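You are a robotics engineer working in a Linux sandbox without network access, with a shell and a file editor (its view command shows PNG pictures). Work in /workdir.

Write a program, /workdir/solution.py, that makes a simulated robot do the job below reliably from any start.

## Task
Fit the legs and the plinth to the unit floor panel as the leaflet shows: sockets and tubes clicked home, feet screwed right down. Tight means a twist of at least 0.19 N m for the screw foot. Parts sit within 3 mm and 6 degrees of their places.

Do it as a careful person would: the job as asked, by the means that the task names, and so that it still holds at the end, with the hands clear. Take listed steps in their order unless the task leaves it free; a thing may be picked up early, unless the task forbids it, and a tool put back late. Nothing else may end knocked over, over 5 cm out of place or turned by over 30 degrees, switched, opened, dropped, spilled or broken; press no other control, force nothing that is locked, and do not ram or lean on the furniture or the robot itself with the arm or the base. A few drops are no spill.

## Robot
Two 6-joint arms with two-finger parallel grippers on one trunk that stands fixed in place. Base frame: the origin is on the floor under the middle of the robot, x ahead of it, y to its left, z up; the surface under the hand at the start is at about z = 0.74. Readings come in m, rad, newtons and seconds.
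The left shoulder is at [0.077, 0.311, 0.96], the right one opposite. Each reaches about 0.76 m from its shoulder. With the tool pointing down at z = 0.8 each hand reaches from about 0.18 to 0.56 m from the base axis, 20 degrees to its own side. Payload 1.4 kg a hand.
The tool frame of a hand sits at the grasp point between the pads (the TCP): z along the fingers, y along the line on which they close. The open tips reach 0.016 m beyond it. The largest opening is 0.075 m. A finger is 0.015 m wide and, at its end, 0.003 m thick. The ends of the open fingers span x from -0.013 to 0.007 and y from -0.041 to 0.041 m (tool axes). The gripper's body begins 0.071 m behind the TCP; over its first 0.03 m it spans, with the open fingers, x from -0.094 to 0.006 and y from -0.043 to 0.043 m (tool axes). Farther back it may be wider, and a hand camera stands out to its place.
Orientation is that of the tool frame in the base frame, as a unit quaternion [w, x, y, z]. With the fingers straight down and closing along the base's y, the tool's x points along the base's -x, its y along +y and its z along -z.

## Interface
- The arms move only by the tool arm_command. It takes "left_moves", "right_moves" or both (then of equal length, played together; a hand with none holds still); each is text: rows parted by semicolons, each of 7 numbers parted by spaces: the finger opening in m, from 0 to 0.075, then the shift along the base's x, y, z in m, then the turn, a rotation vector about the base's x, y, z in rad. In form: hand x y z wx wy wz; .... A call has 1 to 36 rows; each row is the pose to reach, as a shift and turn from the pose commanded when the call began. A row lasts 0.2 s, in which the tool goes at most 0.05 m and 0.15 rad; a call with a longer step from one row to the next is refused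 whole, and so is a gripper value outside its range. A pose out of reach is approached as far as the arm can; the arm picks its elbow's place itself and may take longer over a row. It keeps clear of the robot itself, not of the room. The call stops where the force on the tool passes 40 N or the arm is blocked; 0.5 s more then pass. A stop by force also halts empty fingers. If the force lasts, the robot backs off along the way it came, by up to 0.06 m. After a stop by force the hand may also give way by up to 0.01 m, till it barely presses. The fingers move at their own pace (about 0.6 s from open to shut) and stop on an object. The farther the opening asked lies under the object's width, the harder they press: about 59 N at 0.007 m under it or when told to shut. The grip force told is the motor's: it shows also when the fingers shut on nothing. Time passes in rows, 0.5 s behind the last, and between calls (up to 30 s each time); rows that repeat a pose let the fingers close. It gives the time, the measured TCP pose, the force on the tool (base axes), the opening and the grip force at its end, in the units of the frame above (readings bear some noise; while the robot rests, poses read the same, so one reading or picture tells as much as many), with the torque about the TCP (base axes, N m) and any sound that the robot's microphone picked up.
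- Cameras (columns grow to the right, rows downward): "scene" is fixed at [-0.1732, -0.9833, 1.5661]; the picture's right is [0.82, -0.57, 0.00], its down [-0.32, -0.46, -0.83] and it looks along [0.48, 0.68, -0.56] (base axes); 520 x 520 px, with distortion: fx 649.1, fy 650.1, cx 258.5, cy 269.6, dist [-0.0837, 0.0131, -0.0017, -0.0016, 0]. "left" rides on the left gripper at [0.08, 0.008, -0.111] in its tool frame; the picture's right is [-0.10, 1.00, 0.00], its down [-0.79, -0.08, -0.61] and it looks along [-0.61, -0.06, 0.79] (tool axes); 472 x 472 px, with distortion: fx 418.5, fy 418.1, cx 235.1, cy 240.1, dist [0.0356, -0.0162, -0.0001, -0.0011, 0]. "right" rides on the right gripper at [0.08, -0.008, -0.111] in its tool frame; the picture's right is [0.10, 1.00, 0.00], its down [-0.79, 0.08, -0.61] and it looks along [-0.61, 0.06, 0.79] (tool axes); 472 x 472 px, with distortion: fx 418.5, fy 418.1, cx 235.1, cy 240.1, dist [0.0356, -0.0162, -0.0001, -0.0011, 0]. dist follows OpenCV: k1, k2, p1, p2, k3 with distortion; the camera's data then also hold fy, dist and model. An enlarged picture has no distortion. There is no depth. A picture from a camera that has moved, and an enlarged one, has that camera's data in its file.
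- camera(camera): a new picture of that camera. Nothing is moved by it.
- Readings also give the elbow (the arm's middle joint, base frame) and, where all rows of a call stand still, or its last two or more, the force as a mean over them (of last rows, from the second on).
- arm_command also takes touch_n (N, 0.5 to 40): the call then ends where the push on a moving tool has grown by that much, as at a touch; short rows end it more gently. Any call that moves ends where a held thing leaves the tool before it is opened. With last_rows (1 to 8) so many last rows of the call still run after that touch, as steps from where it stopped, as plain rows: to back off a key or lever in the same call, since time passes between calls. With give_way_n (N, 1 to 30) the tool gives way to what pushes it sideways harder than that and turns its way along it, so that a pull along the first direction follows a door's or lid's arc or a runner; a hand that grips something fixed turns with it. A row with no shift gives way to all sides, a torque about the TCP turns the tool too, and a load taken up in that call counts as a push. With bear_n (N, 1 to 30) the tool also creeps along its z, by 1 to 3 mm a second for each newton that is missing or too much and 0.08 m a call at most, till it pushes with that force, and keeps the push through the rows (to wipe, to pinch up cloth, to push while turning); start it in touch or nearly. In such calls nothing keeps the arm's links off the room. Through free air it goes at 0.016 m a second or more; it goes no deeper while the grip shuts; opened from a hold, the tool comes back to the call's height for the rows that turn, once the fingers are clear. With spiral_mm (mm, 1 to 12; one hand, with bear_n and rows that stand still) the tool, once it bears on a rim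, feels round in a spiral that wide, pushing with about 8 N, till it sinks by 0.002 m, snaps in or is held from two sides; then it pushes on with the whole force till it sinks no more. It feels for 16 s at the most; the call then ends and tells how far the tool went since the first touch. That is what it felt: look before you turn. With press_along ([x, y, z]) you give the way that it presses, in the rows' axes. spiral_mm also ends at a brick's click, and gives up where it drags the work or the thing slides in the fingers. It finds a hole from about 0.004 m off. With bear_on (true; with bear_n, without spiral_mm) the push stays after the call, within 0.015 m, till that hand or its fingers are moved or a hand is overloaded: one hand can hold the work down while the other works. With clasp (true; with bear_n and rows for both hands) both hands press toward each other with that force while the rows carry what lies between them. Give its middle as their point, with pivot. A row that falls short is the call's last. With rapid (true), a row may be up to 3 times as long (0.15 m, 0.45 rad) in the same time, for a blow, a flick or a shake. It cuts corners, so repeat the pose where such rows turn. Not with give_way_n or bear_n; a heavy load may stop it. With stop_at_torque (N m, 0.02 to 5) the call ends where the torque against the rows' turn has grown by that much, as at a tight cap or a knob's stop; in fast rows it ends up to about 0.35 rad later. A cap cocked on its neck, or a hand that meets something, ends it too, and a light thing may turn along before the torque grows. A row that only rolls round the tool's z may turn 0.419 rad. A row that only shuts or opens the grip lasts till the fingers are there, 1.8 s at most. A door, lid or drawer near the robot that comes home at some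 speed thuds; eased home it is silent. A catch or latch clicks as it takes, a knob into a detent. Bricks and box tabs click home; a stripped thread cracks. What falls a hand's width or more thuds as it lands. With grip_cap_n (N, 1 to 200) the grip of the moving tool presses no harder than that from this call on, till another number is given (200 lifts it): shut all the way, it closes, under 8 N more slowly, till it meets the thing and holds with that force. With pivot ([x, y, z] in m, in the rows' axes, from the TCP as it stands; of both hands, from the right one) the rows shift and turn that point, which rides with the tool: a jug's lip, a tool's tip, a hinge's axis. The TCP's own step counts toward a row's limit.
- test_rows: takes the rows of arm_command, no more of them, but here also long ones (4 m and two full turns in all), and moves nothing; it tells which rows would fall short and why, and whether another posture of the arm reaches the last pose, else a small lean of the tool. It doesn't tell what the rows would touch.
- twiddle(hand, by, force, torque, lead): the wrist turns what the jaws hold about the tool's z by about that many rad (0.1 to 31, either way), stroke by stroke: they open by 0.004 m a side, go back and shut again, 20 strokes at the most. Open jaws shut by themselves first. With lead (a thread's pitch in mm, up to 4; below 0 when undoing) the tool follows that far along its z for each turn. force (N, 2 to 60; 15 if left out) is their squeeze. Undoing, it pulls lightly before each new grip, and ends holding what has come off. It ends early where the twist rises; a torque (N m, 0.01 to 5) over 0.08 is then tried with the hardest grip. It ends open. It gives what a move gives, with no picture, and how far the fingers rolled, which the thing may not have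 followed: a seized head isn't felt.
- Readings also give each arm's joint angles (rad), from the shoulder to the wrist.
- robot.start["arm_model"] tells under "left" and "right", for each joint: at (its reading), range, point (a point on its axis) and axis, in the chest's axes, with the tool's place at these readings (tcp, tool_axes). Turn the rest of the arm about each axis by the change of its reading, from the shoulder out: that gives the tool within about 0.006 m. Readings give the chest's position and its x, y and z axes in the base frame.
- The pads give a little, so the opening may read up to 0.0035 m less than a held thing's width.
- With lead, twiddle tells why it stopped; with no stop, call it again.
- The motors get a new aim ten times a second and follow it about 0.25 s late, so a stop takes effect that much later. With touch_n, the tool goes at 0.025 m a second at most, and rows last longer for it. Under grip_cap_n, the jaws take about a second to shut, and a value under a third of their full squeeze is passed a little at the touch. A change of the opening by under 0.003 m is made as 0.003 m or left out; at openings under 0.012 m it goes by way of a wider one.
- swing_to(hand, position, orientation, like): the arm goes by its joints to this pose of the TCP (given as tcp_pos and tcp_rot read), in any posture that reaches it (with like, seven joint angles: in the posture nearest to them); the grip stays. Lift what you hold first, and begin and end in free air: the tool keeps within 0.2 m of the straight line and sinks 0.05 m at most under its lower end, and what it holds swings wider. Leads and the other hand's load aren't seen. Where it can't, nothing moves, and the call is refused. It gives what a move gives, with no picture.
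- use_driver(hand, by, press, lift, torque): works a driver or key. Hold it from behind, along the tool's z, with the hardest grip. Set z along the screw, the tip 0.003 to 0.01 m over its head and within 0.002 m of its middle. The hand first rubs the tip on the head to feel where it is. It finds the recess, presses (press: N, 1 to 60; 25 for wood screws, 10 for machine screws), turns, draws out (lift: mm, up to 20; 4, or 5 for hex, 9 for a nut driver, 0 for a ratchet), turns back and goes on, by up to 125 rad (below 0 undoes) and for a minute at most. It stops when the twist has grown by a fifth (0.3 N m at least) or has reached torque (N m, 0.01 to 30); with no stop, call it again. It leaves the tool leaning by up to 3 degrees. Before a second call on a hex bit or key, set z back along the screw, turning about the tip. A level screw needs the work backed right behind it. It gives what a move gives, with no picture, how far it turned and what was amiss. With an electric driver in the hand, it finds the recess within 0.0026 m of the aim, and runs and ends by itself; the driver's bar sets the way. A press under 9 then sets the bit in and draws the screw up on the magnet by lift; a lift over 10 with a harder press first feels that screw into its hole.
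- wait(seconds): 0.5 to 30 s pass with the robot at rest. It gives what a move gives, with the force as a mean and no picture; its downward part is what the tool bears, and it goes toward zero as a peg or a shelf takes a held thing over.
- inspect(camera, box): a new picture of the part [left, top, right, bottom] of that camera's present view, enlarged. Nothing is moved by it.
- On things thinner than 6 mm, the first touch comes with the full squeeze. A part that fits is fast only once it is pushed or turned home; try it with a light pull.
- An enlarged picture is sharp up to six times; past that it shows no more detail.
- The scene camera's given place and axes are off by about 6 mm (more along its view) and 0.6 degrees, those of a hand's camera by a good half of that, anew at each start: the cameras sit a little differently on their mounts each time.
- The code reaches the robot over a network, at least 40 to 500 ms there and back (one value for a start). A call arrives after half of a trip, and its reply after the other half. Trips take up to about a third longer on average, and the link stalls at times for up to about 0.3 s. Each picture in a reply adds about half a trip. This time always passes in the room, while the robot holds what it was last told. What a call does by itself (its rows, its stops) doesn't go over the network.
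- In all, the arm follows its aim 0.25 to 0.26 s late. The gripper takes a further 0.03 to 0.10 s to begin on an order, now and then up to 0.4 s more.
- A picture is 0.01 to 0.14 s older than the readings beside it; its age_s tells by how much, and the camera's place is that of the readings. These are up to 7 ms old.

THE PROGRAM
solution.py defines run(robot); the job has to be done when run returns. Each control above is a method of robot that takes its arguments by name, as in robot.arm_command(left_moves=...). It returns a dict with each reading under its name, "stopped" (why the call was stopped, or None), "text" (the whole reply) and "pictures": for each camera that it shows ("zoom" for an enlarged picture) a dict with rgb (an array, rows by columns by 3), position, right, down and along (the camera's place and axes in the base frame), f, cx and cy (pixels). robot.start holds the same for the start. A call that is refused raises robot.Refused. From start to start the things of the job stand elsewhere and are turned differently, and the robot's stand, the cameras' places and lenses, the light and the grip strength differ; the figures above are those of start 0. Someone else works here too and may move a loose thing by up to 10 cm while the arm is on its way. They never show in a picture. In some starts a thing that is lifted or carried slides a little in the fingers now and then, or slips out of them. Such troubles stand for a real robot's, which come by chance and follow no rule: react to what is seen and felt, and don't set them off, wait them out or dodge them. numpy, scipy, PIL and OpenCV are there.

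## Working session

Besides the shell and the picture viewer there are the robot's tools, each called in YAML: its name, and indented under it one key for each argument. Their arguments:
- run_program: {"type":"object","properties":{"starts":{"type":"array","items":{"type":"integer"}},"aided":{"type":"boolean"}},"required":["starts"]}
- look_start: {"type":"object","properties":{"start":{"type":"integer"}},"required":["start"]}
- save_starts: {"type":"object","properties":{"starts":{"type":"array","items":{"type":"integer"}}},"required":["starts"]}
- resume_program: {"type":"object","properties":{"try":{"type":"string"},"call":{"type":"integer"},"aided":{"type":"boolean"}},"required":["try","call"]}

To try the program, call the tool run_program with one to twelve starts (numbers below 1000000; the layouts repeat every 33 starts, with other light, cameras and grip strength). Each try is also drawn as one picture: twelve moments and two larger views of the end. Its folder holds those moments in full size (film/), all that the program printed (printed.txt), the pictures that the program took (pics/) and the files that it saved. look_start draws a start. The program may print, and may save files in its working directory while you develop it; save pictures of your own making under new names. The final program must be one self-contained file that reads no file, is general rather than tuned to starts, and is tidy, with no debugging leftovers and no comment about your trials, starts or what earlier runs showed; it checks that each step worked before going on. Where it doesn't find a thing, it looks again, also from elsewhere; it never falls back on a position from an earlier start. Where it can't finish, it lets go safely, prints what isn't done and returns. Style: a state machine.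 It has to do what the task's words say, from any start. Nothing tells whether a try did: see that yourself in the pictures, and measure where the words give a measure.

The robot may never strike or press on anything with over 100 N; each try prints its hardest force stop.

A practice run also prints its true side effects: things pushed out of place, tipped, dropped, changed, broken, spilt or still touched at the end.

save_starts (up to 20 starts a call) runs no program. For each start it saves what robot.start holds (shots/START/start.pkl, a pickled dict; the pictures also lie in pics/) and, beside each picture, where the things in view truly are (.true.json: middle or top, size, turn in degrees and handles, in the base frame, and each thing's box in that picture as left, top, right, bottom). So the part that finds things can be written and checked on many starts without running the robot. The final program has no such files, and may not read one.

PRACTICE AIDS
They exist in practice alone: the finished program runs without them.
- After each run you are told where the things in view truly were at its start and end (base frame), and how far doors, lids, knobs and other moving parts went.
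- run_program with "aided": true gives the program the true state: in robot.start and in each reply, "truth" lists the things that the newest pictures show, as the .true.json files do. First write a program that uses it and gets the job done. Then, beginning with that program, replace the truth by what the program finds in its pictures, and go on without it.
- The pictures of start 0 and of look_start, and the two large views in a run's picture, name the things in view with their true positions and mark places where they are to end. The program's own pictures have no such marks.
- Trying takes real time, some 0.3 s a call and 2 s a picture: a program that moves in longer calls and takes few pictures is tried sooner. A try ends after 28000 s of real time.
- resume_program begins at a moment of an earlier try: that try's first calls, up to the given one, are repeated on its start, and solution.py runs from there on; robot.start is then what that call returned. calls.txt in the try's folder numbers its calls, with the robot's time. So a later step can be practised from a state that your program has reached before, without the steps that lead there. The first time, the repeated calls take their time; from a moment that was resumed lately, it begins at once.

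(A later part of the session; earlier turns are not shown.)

run_program:
  starts: [48,81,114,147,64,97,130,163]
  aided: true

```text
start 48: the program ran to its end; ended at 456 s after 198 calls; force stops 0; side effects: leg plinth is still touched; picture: runs/054_start48/film.png
truly, at the start (base frame, m): unit floor panel middle [0.495, -0.1, 0.749], turned -90.0 degrees; plinth clip middle [0.39, 0.401, 0.748], turned 53.0 degrees; plinth clip middle [0.47, -0.524, 0.748], turned 94.0 degrees; short navy plinth middle [0.758, -0.09, 0.8], turned -86.0 degrees; leg tube middle [0.352, 0.111, 0.756], turned 38.0 degrees; screw foot middle [0.605, 0.321, 0.76], turned -165.0 degrees; leg socket middle [0.48, -0.321, 0.768], turned -90.0 degrees; leg tube middle [0.323, -0.166, 0.756], turned 83.0 degrees; screw foot middle [0.386, -0.442, 0.76], turned -84.0 degrees; leg socket middle [0.427, 0.11, 0.759], turned 4.0 degrees; leg tube middle [0.41, 0.251, 0.756], turned 71.0 degrees; screw foot middle [0.675, 0.151, 0.76], turned 148.0 degrees; leg socket middle [0.48, -0.409, 0.768], turned -90.0 degrees; leg tube middle [0.34, -0.333, 0.756], turned 120.0 degrees; screw foot middle [0.681, -0.418, 0.76], turned 61.0 degrees; leg parts holder middle [0.524, -0.365, 0.751], turned -90.0 degrees
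truly, at the end (base frame, m): unit floor panel middle [0.495, -0.1, 0.749], turned -90.0 degrees; plinth clip middle [0.39, 0.401, 0.748], turned 53.0 degrees; plinth clip middle [0.47, -0.524, 0.748], turned 94.0 degrees; short navy plinth middle [0.602, -0.099, 0.848], turned -90.0 degrees; leg socket middle [0.502, 0.291, 0.758], turned 89.0 degrees; leg tube middle [0.352, 0.111, 0.756], turned 38.0 degrees; screw foot middle [0.605, 0.321, 0.76], turned -165.0 degrees; leg socket middle [0.48, -0.321, 0.768], turned -90.0 degrees; leg tube middle [0.323, -0.166, 0.756], turned 83.0 degrees; screw foot middle [0.386, -0.442, 0.76], turned -84.0 degrees; leg socket middle [0.427, 0.11, 0.759], turned 4.0 degrees; leg tube middle [0.41, 0.251, 0.756], turned 71.0 degrees; screw foot middle [0.675, 0.151, 0.76], turned 148.0 degrees; leg socket middle [0.48, -0.409, 0.768], turned -90.0 degrees; leg tube middle [0.34, -0.333, 0.756], turned 120.0 degrees; screw foot middle [0.681, -0.418, 0.76], turned 61.0 degrees

start 81: the program ran to its end; ended at 387 s after 194 calls; force stops 0; side effects: leg plinth is still touched; picture: runs/054_start81/film.png
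truly, at the start (base frame, m): unit floor panel middle [0.495, -0.1, 0.749], turned -90.0 degrees; plinth clip middle [0.39, 0.401, 0.748], turned 53.0 degrees; plinth clip middle [0.47, -0.524, 0.748], turned 94.0 degrees; short navy plinth middle [0.758, -0.09, 0.8], turned -86.0 degrees; leg socket middle [0.502, 0.291, 0.758], turned 89.0 degrees; leg tube middle [0.352, 0.111, 0.756], turned 38.0 degrees; screw foot middle [0.605, 0.321, 0.76], turned -165.0 degrees; leg socket middle [0.48, -0.321, 0.768], turned -90.0 degrees; leg tube middle [0.323, -0.166, 0.756], turned 83.0 degrees; screw foot middle [0.386, -0.442, 0.76], turned -84.0 degrees; leg socket middle [0.427, 0.11, 0.759], turned 4.0 degrees; leg tube middle [0.41, 0.251, 0.756], turned 71.0 degrees; screw foot middle [0.675, 0.151, 0.76], turned 148.0 degrees; leg socket middle [0.48, -0.409, 0.768], turned -90.0 degrees; leg tube middle [0.34, -0.333, 0.756], turned 120.0 degrees; screw foot middle [0.681, -0.418, 0.76], turned 61.0 degrees
truly, at the end (base frame, m): unit floor panel middle [0.495, -0.1, 0.749], turned -90.0 degrees; plinth clip middle [0.39, 0.401, 0.748], turned 53.0 degrees; plinth clip middle [0.47, -0.524, 0.748], turned 94.0 degrees; short navy plinth middle [0.602, -0.102, 0.846], turned -91.0 degrees; leg socket middle [0.502, 0.291, 0.758], turned 89.0 degrees; leg tube middle [0.352, 0.111, 0.756], turned 38.0 degrees; screw foot middle [0.605, 0.321, 0.76], turned -165.0 degrees; leg socket middle [0.48, -0.321, 0.768], turned -90.0 degrees; leg tube middle [0.323, -0.166, 0.756], turned 83.0 degrees; screw foot middle [0.386, -0.442, 0.76], turned -84.0 degrees; leg socket middle [0.427, 0.11, 0.759], turned 4.0 degrees; leg tube middle [0.41, 0.251, 0.756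], turned 71.0 degrees; leg socket middle [0.48, -0.409, 0.768], turned -90.0 degrees; leg tube middle [0.34, -0.333, 0.756], turned 120.0 degrees; screw foot middle [0.681, -0.418, 0.76], turned 61.0 degrees; leg parts holder middle [0.524, -0.365, 0.751], turned -90.0 degrees

start 114: the program ran to its end; ended at 376 s after 177 calls; force stops 0; side effects: none; picture: runs/054_start114/film.png
truly, at the start (base frame, m): unit floor panel middle [0.495, -0.1, 0.749], turned -90.0 degrees; plinth clip middle [0.39, 0.401, 0.748], turned 53.0 degrees; plinth clip middle [0.47, -0.524, 0.748], turned 94.0 degrees; short navy plinth middle [0.758, -0.09, 0.8], turned -86.0 degrees; leg socket middle [0.502, 0.291, 0.758], turned 89.0 degrees; leg tube middle [0.352, 0.111, 0.756], turned 38.0 degrees; screw foot middle [0.605, 0.321, 0.76], turned -165.0 degrees; leg socket middle [0.48, -0.321, 0.768], turned -90.0 degrees; leg tube middle [0.323, -0.166, 0.756], turned 83.0 degrees; screw foot middle [0.386, -0.442, 0.76], turned -84.0 degrees; leg tube middle [0.41, 0.251, 0.756], turned 71.0 degrees; screw foot middle [0.675, 0.151, 0.76], turned 148.0 degrees; leg socket middle [0.48, -0.409, 0.768], turned -90.0 degrees; leg tube middle [0.34, -0.333, 0.756], turned 120.0 degrees; screw foot middle [0.681, -0.418, 0.76], turned 61.0 degrees; leg parts holder middle [0.524, -0.365, 0.751], turned -90.0 degrees
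truly, at the end (base frame, m): unit floor panel middle [0.495, -0.1, 0.749], turned -90.0 degrees; plinth clip middle [0.39, 0.401, 0.748], turned 53.0 degrees; plinth clip middle [0.47, -0.524, 0.748], turned 94.0 degrees; short navy plinth middle [0.694, -0.064, 0.8], turned -88.0 degrees; leg tube middle [0.352, 0.111, 0.756], turned 38.0 degrees; screw foot middle [0.605, 0.321, 0.76], turned -165.0 degrees; leg socket middle [0.48, -0.321, 0.768], turned -90.0 degrees; leg tube middle [0.323, -0.166, 0.756], turned 83.0 degrees; screw foot middle [0.386, -0.442, 0.76], turned -84.0 degrees; leg socket middle [0.425, 0.11, 0.759], turned 5.0 degrees; leg tube middle [0.41, 0.251, 0.756], turned 71.0 degrees; screw foot middle [0.676, 0.152, 0.76], turned 147.0 degrees; leg socket middle [0.48, -0.409, 0.768], turned -90.0 degrees; leg tube middle [0.34, -0.333, 0.756], turned 120.0 degrees; screw foot middle [0.681, -0.418, 0.76], turned 61.0 degrees; leg parts holder middle [0.523, 0.165, 0.751], turned -90.0 degrees
take_plinth: a part slipped out of the left hand

start 147: the program ran to its end; ended at 390 s after 197 calls; force stops 0; side effects: leg plinth is still touched; picture: runs/054_start147/film.png
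truly, at the start (base frame, m): unit floor panel middle [0.495, -0.1, 0.749], turned -90.0 degrees; plinth clip middle [0.39, 0.401, 0.748], turned 53.0 degrees; plinth clip middle [0.47, -0.524, 0.748], turned 94.0 degrees; short navy plinth middle [0.758, -0.09, 0.8], turned -86.0 degrees; leg socket middle [0.502, 0.291, 0.758], turned 89.0 degrees; leg tube middle [0.352, 0.111, 0.756], turned 38.0 degrees; screw foot middle [0.605, 0.321, 0.76], turned -165.0 degrees; leg socket middle [0.48, -0.321, 0.768], turned -90.0 degrees; leg tube middle [0.323, -0.166, 0.756], turned 83.0 degrees; screw foot middle [0.386, -0.442, 0.76], turned -84.0 degrees; leg tube middle [0.41, 0.251, 0.756], turned 71.0 degrees; screw foot middle [0.675, 0.151, 0.76], turned 148.0 degrees; leg socket middle [0.48, -0.409, 0.768], turned -90.0 degrees; leg tube middle [0.34, -0.333, 0.756], turned 120.0 degrees; screw foot middle [0.681, -0.418, 0.76], turned 61.0 degrees; leg parts holder middle [0.524, -0.365, 0.751], turned -90.0 degrees
truly, at the end (base frame, m): unit floor panel middle [0.495, -0.1, 0.749], turned -90.0 degrees; plinth clip middle [0.39, 0.401, 0.748], turned 53.0 degrees; plinth clip middle [0.47, -0.524, 0.748], turned 94.0 degrees; short navy plinth middle [0.603, -0.098, 0.847], turned -90.0 degrees; leg socket middle [0.502, 0.291, 0.758], turned 89.0 degrees; screw foot middle [0.605, 0.321, 0.76], turned -165.0 degrees; leg socket middle [0.48, -0.321, 0.768], turned -90.0 degrees; leg tube middle [0.323, -0.166, 0.756], turned 83.0 degrees; screw foot middle [0.386, -0.442, 0.76], turned -84.0 degrees; leg socket middle [0.427, 0.11, 0.759], turned 4.0 degrees; leg tube middle [0.41, 0.251, 0.756], turned 71.0 degrees; screw foot middle [0.675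, 0.151, 0.76], turned 148.0 degrees; leg socket middle [0.48, -0.409, 0.768], turned -90.0 degrees; leg tube middle [0.34, -0.333, 0.756], turned 120.0 degrees; screw foot middle [0.681, -0.418, 0.76], turned 61.0 degrees; plinth holder middle [0.651, -0.105, 0.754], turned -86.0 degrees

start 64: the program ran to its end; ended at 450 s after 202 calls; force stops 0; side effects: leg plinth is still touched; picture: runs/054_start64/film.png
truly, at the start (base frame, m): unit floor panel middle [0.549, -0.106, 0.749], turned -90.0 degrees; plinth clip middle [0.389, 0.01, 0.748], turned 164.0 degrees; plinth clip middle [0.408, -0.586, 0.748], turned -81.0 degrees; short navy plinth middle [0.738, -0.044, 0.805], turned -84.0 degrees; leg socket middle [0.555, 0.328, 0.758], turned 135.0 degrees; leg tube middle [0.376, 0.139, 0.756], turned 84.0 degrees; screw foot middle [0.422, 0.331, 0.76], turned 54.0 degrees; leg socket middle [0.524, -0.313, 0.768], turned -97.0 degrees; leg tube middle [0.379, -0.302, 0.756], turned -14.0 degrees; screw foot middle [0.75, -0.411, 0.76], turned -62.0 degrees; leg socket middle [0.484, 0.101, 0.759], turned -59.0 degrees; leg tube middle [0.395, 0.199, 0.79], turned -76.0 degrees; screw foot middle [0.698, 0.209, 0.76], turned -162.0 degrees; leg socket middle [0.513, -0.4, 0.768], turned -97.0 degrees; leg tube middle [0.389, -0.436, 0.756], turned -82.0 degrees; screw foot middle [0.372, -0.198, 0.76], turned 154.0 degrees
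truly, at the end (base frame, m): unit floor panel middle [0.535, -0.105, 0.749], turned -89.0 degrees; plinth clip middle [0.389, 0.01, 0.748], turned 164.0 degrees; short navy plinth middle [0.663, -0.107, 0.843], turned -90.0 degrees; leg socket middle [0.555, 0.328, 0.758], turned 135.0 degrees; screw foot middle [0.422, 0.331, 0.76], turned 54.0 degrees; leg socket middle [0.521, -0.295, 0.768], turned -92.0 degrees; leg tube middle [0.379, -0.302, 0.756], turned -14.0 degrees; screw foot middle [0.698, 0.209, 0.76], turned -162.0 degrees; leg socket middle [0.518, -0.383, 0.768], turned -92.0 degrees; leg tube middle [0.389, -0.436, 0.756], turned -82.0 degrees; screw foot middle [0.372, -0.198, 0.76], turned 154.0 degrees; plinth holder middle [0.695, -0.017, 0.754], turned -97.0 degrees; leg parts holder middle [0.584, 0.145, 0.751], turned -92.0 degrees; leg parts holder middle [0.563, -0.34, 0.751], turned -92.0 degrees; plinth leaflet middle [0.929, -0.07, 0.873], turned -92.0 degrees

start 97: the program ran to its end; ended at 387 s after 204 calls; force stops 0; side effects: leg plinth is still touched; picture: runs/054_start97/film.png
truly, at the start (base frame, m): unit floor panel middle [0.549, -0.106, 0.749], turned -90.0 degrees; plinth clip middle [0.389, 0.01, 0.748], turned 164.0 degrees; plinth clip middle [0.408, -0.586, 0.748], turned -81.0 degrees; short navy plinth middle [0.738, -0.044, 0.805], turned -84.0 degrees; leg socket middle [0.555, 0.328, 0.758], turned 135.0 degrees; leg tube middle [0.376, 0.139, 0.756], turned 84.0 degrees; screw foot middle [0.422, 0.331, 0.76], turned 54.0 degrees; leg socket middle [0.524, -0.313, 0.768], turned -97.0 degrees; leg tube middle [0.379, -0.302, 0.756], turned -14.0 degrees; screw foot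 middle [0.75, -0.411, 0.76], turned -62.0 degrees; leg socket middle [0.484, 0.101, 0.759], turned -59.0 degrees; leg tube middle [0.395, 0.199, 0.79], turned -76.0 degrees; screw foot middle [0.698, 0.209, 0.76], turned -162.0 degrees; leg socket middle [0.513, -0.4, 0.768], turned -97.0 degrees; leg tube middle [0.389, -0.436, 0.756], turned -82.0 degrees; screw foot middle [0.372, -0.198, 0.76], turned 154.0 degrees
truly, at the end (base frame, m): unit floor panel middle [0.537, -0.108, 0.749], turned -87.0 degrees; plinth clip middle [0.389, 0.01, 0.748], turned 164.0 degrees; plinth clip middle [0.408, -0.586, 0.748], turned -81.0 degrees; short navy plinth middle [0.658, -0.11, 0.845], turned -91.0 degrees; leg socket middle [0.555, 0.328, 0.758], turned 135.0 degrees; screw foot middle [0.422, 0.331, 0.76], turned 54.0 degrees; leg socket middle [0.524, -0.313, 0.768], turned -97.0 degrees; leg tube middle [0.379, -0.302, 0.756], turned -14.0 degrees; screw foot middle [0.75, -0.411, 0.76], turned -62.0 degrees; leg socket middle [0.45, 0.114, 0.759], turned -58.0 degrees; leg tube middle [0.395, 0.199, 0.79], turned -76.0 degrees; screw foot middle [0.698, 0.209, 0.76], turned -162.0 degrees; leg socket middle [0.513, -0.4, 0.768], turned -97.0 degrees; leg tube middle [0.389, -0.436, 0.756], turned -82.0 degrees; screw foot middle [0.372, -0.198, 0.76], turned 154.0 degrees; plinth holder middle [0.692, -0.057, 0.754], turned -81.0 degrees

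start 130: the program ran to its end; ended at 426 s after 192 calls; force stops 0; side effects: leg plinth is still touched; picture: runs/054_start130/film.png
truly, at the start (base frame, m): unit floor panel middle [0.549, -0.106, 0.749], turned -90.0 degrees; plinth clip middle [0.389, 0.01, 0.748], turned 164.0 degrees; plinth clip middle [0.408, -0.586, 0.748], turned -81.0 degrees; short navy plinth middle [0.738, -0.044, 0.805], turned -84.0 degrees; leg socket middle [0.555, 0.328, 0.758], turned 135.0 degrees; leg tube middle [0.376, 0.139, 0.756], turned 84.0 degrees; leg socket middle [0.524, -0.313, 0.768], turned -97.0 degrees; leg tube middle [0.379, -0.302, 0.756], turned -14.0 degrees; screw foot middle [0.75, -0.411, 0.76], turned -62.0 degrees; leg socket middle [0.484, 0.101, 0.759], turned -59.0 degrees; leg tube middle [0.395, 0.199, 0.79], turned -76.0 degrees; screw foot middle [0.698, 0.209, 0.76], turned -162.0 degrees; leg socket middle [0.513, -0.4, 0.768], turned -97.0 degrees; leg tube middle [0.389, -0.436, 0.756], turned -82.0 degrees; screw foot middle [0.372, -0.198, 0.76], turned 154.0 degrees; leg parts holder middle [0.584, 0.145, 0.751], turned -92.0 degrees
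truly, at the end (base frame, m): unit floor panel middle [0.539, -0.108, 0.749], turned -87.0 degrees; plinth clip middle [0.389, 0.01, 0.748], turned 164.0 degrees; plinth clip middle [0.408, -0.586, 0.748], turned -81.0 degrees; short navy plinth middle [0.662, -0.11, 0.843], turned -91.0 degrees; leg socket middle [0.555, 0.328, 0.758], turned 135.0 degrees; leg tube middle [0.376, 0.139, 0.756], turned 84.0 degrees; screw foot middle [0.422, 0.331, 0.76], turned 54.0 degrees; leg socket middle [0.524, -0.313, 0.768], turned -97.0 degrees; leg tube middle [0.379, -0.302, 0.756], turned -14.0 degrees; screw foot middle [0.75, -0.411, 0.76], turned -62.0 degrees; leg socket middle [0.455, 0.111, 0.759], turned -59.0 degrees; leg tube middle [0.395, 0.199, 0.79], turned -76.0 degrees; screw foot middle [0.698, 0.209, 0.76], turned -162.0 degrees; leg socket middle [0.513, -0.4, 0.768], turned -97.0 degrees; leg tube middle [0.389, -0.436, 0.756], turned -82.0 degrees; screw foot middle [0.372, -0.198, 0.76], turned 154.0 degrees

start 163: the program ran to its end; ended at 534 s after 240 calls; force stops 0; side effects: leg plinth is still touched; picture: runs/054_start163/film.png
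truly, at the start (base frame, m): unit floor panel middle [0.549, -0.106, 0.749], turned -90.0 degrees; plinth clip middle [0.389, 0.01, 0.748], turned 164.0 degrees; plinth clip middle [0.408, -0.586, 0.748], turned -81.0 degrees; short navy plinth middle [0.738, -0.044, 0.805], turned -84.0 degrees; leg socket middle [0.555, 0.328, 0.758], turned 135.0 degrees; leg tube middle [0.376, 0.139, 0.756], turned 84.0 degrees; screw foot middle [0.422, 0.331, 0.76], turned 54.0 degrees; leg socket middle [0.524, -0.313, 0.768], turned -97.0 degrees; leg tube middle [0.379, -0.302, 0.756], turned -14.0 degrees; screw foot middle [0.75, -0.411, 0.76], turned -62.0 degrees; leg socket middle [0.484, 0.101, 0.759], turned -59.0 degrees; leg tube middle [0.395, 0.199, 0.79], turned -76.0 degrees; screw foot middle [0.698, 0.209, 0.76], turned -162.0 degrees; leg socket middle [0.513, -0.4, 0.768], turned -97.0 degrees; leg tube middle [0.389, -0.436, 0.756], turned -82.0 degrees; screw foot middle [0.372, -0.198, 0.76], turned 154.0 degrees
truly, at the end (base frame, m): unit floor panel middle [0.532, -0.11, 0.749], turned -85.0 degrees; plinth clip middle [0.383, 0.009, 0.748], turned 167.0 degrees; plinth clip middle [0.408, -0.586, 0.748], turned -81.0 degrees; short navy plinth middle [0.659, -0.109, 0.842], turned -91.0 degrees; leg socket middle [0.555, 0.328, 0.758], turned 135.0 degrees; leg tube middle [0.358, 0.144, 0.756], turned 81.0 degrees; screw foot middle [0.422, 0.331, 0.76], turned 54.0 degrees; leg socket middle [0.524, -0.313, 0.768], turned -97.0 degrees; leg tube middle [0.379, -0.302, 0.756], turned -14.0 degrees; screw foot middle [0.75, -0.411, 0.76], turned -62.0 degrees; leg socket middle [0.432, 0.122, 0.76], turned -60.0 degrees; leg tube middle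 [0.395, 0.199, 0.79], turned -76.0 degrees; screw foot middle [0.698, 0.209, 0.76], turned -162.0 degrees; leg socket middle [0.513, -0.4, 0.768], turned -97.0 degrees; leg tube middle [0.389, -0.436, 0.756], turned -82.0 degrees; screw foot middle [0.372, -0.198, 0.76], turned 154.0 degrees
```

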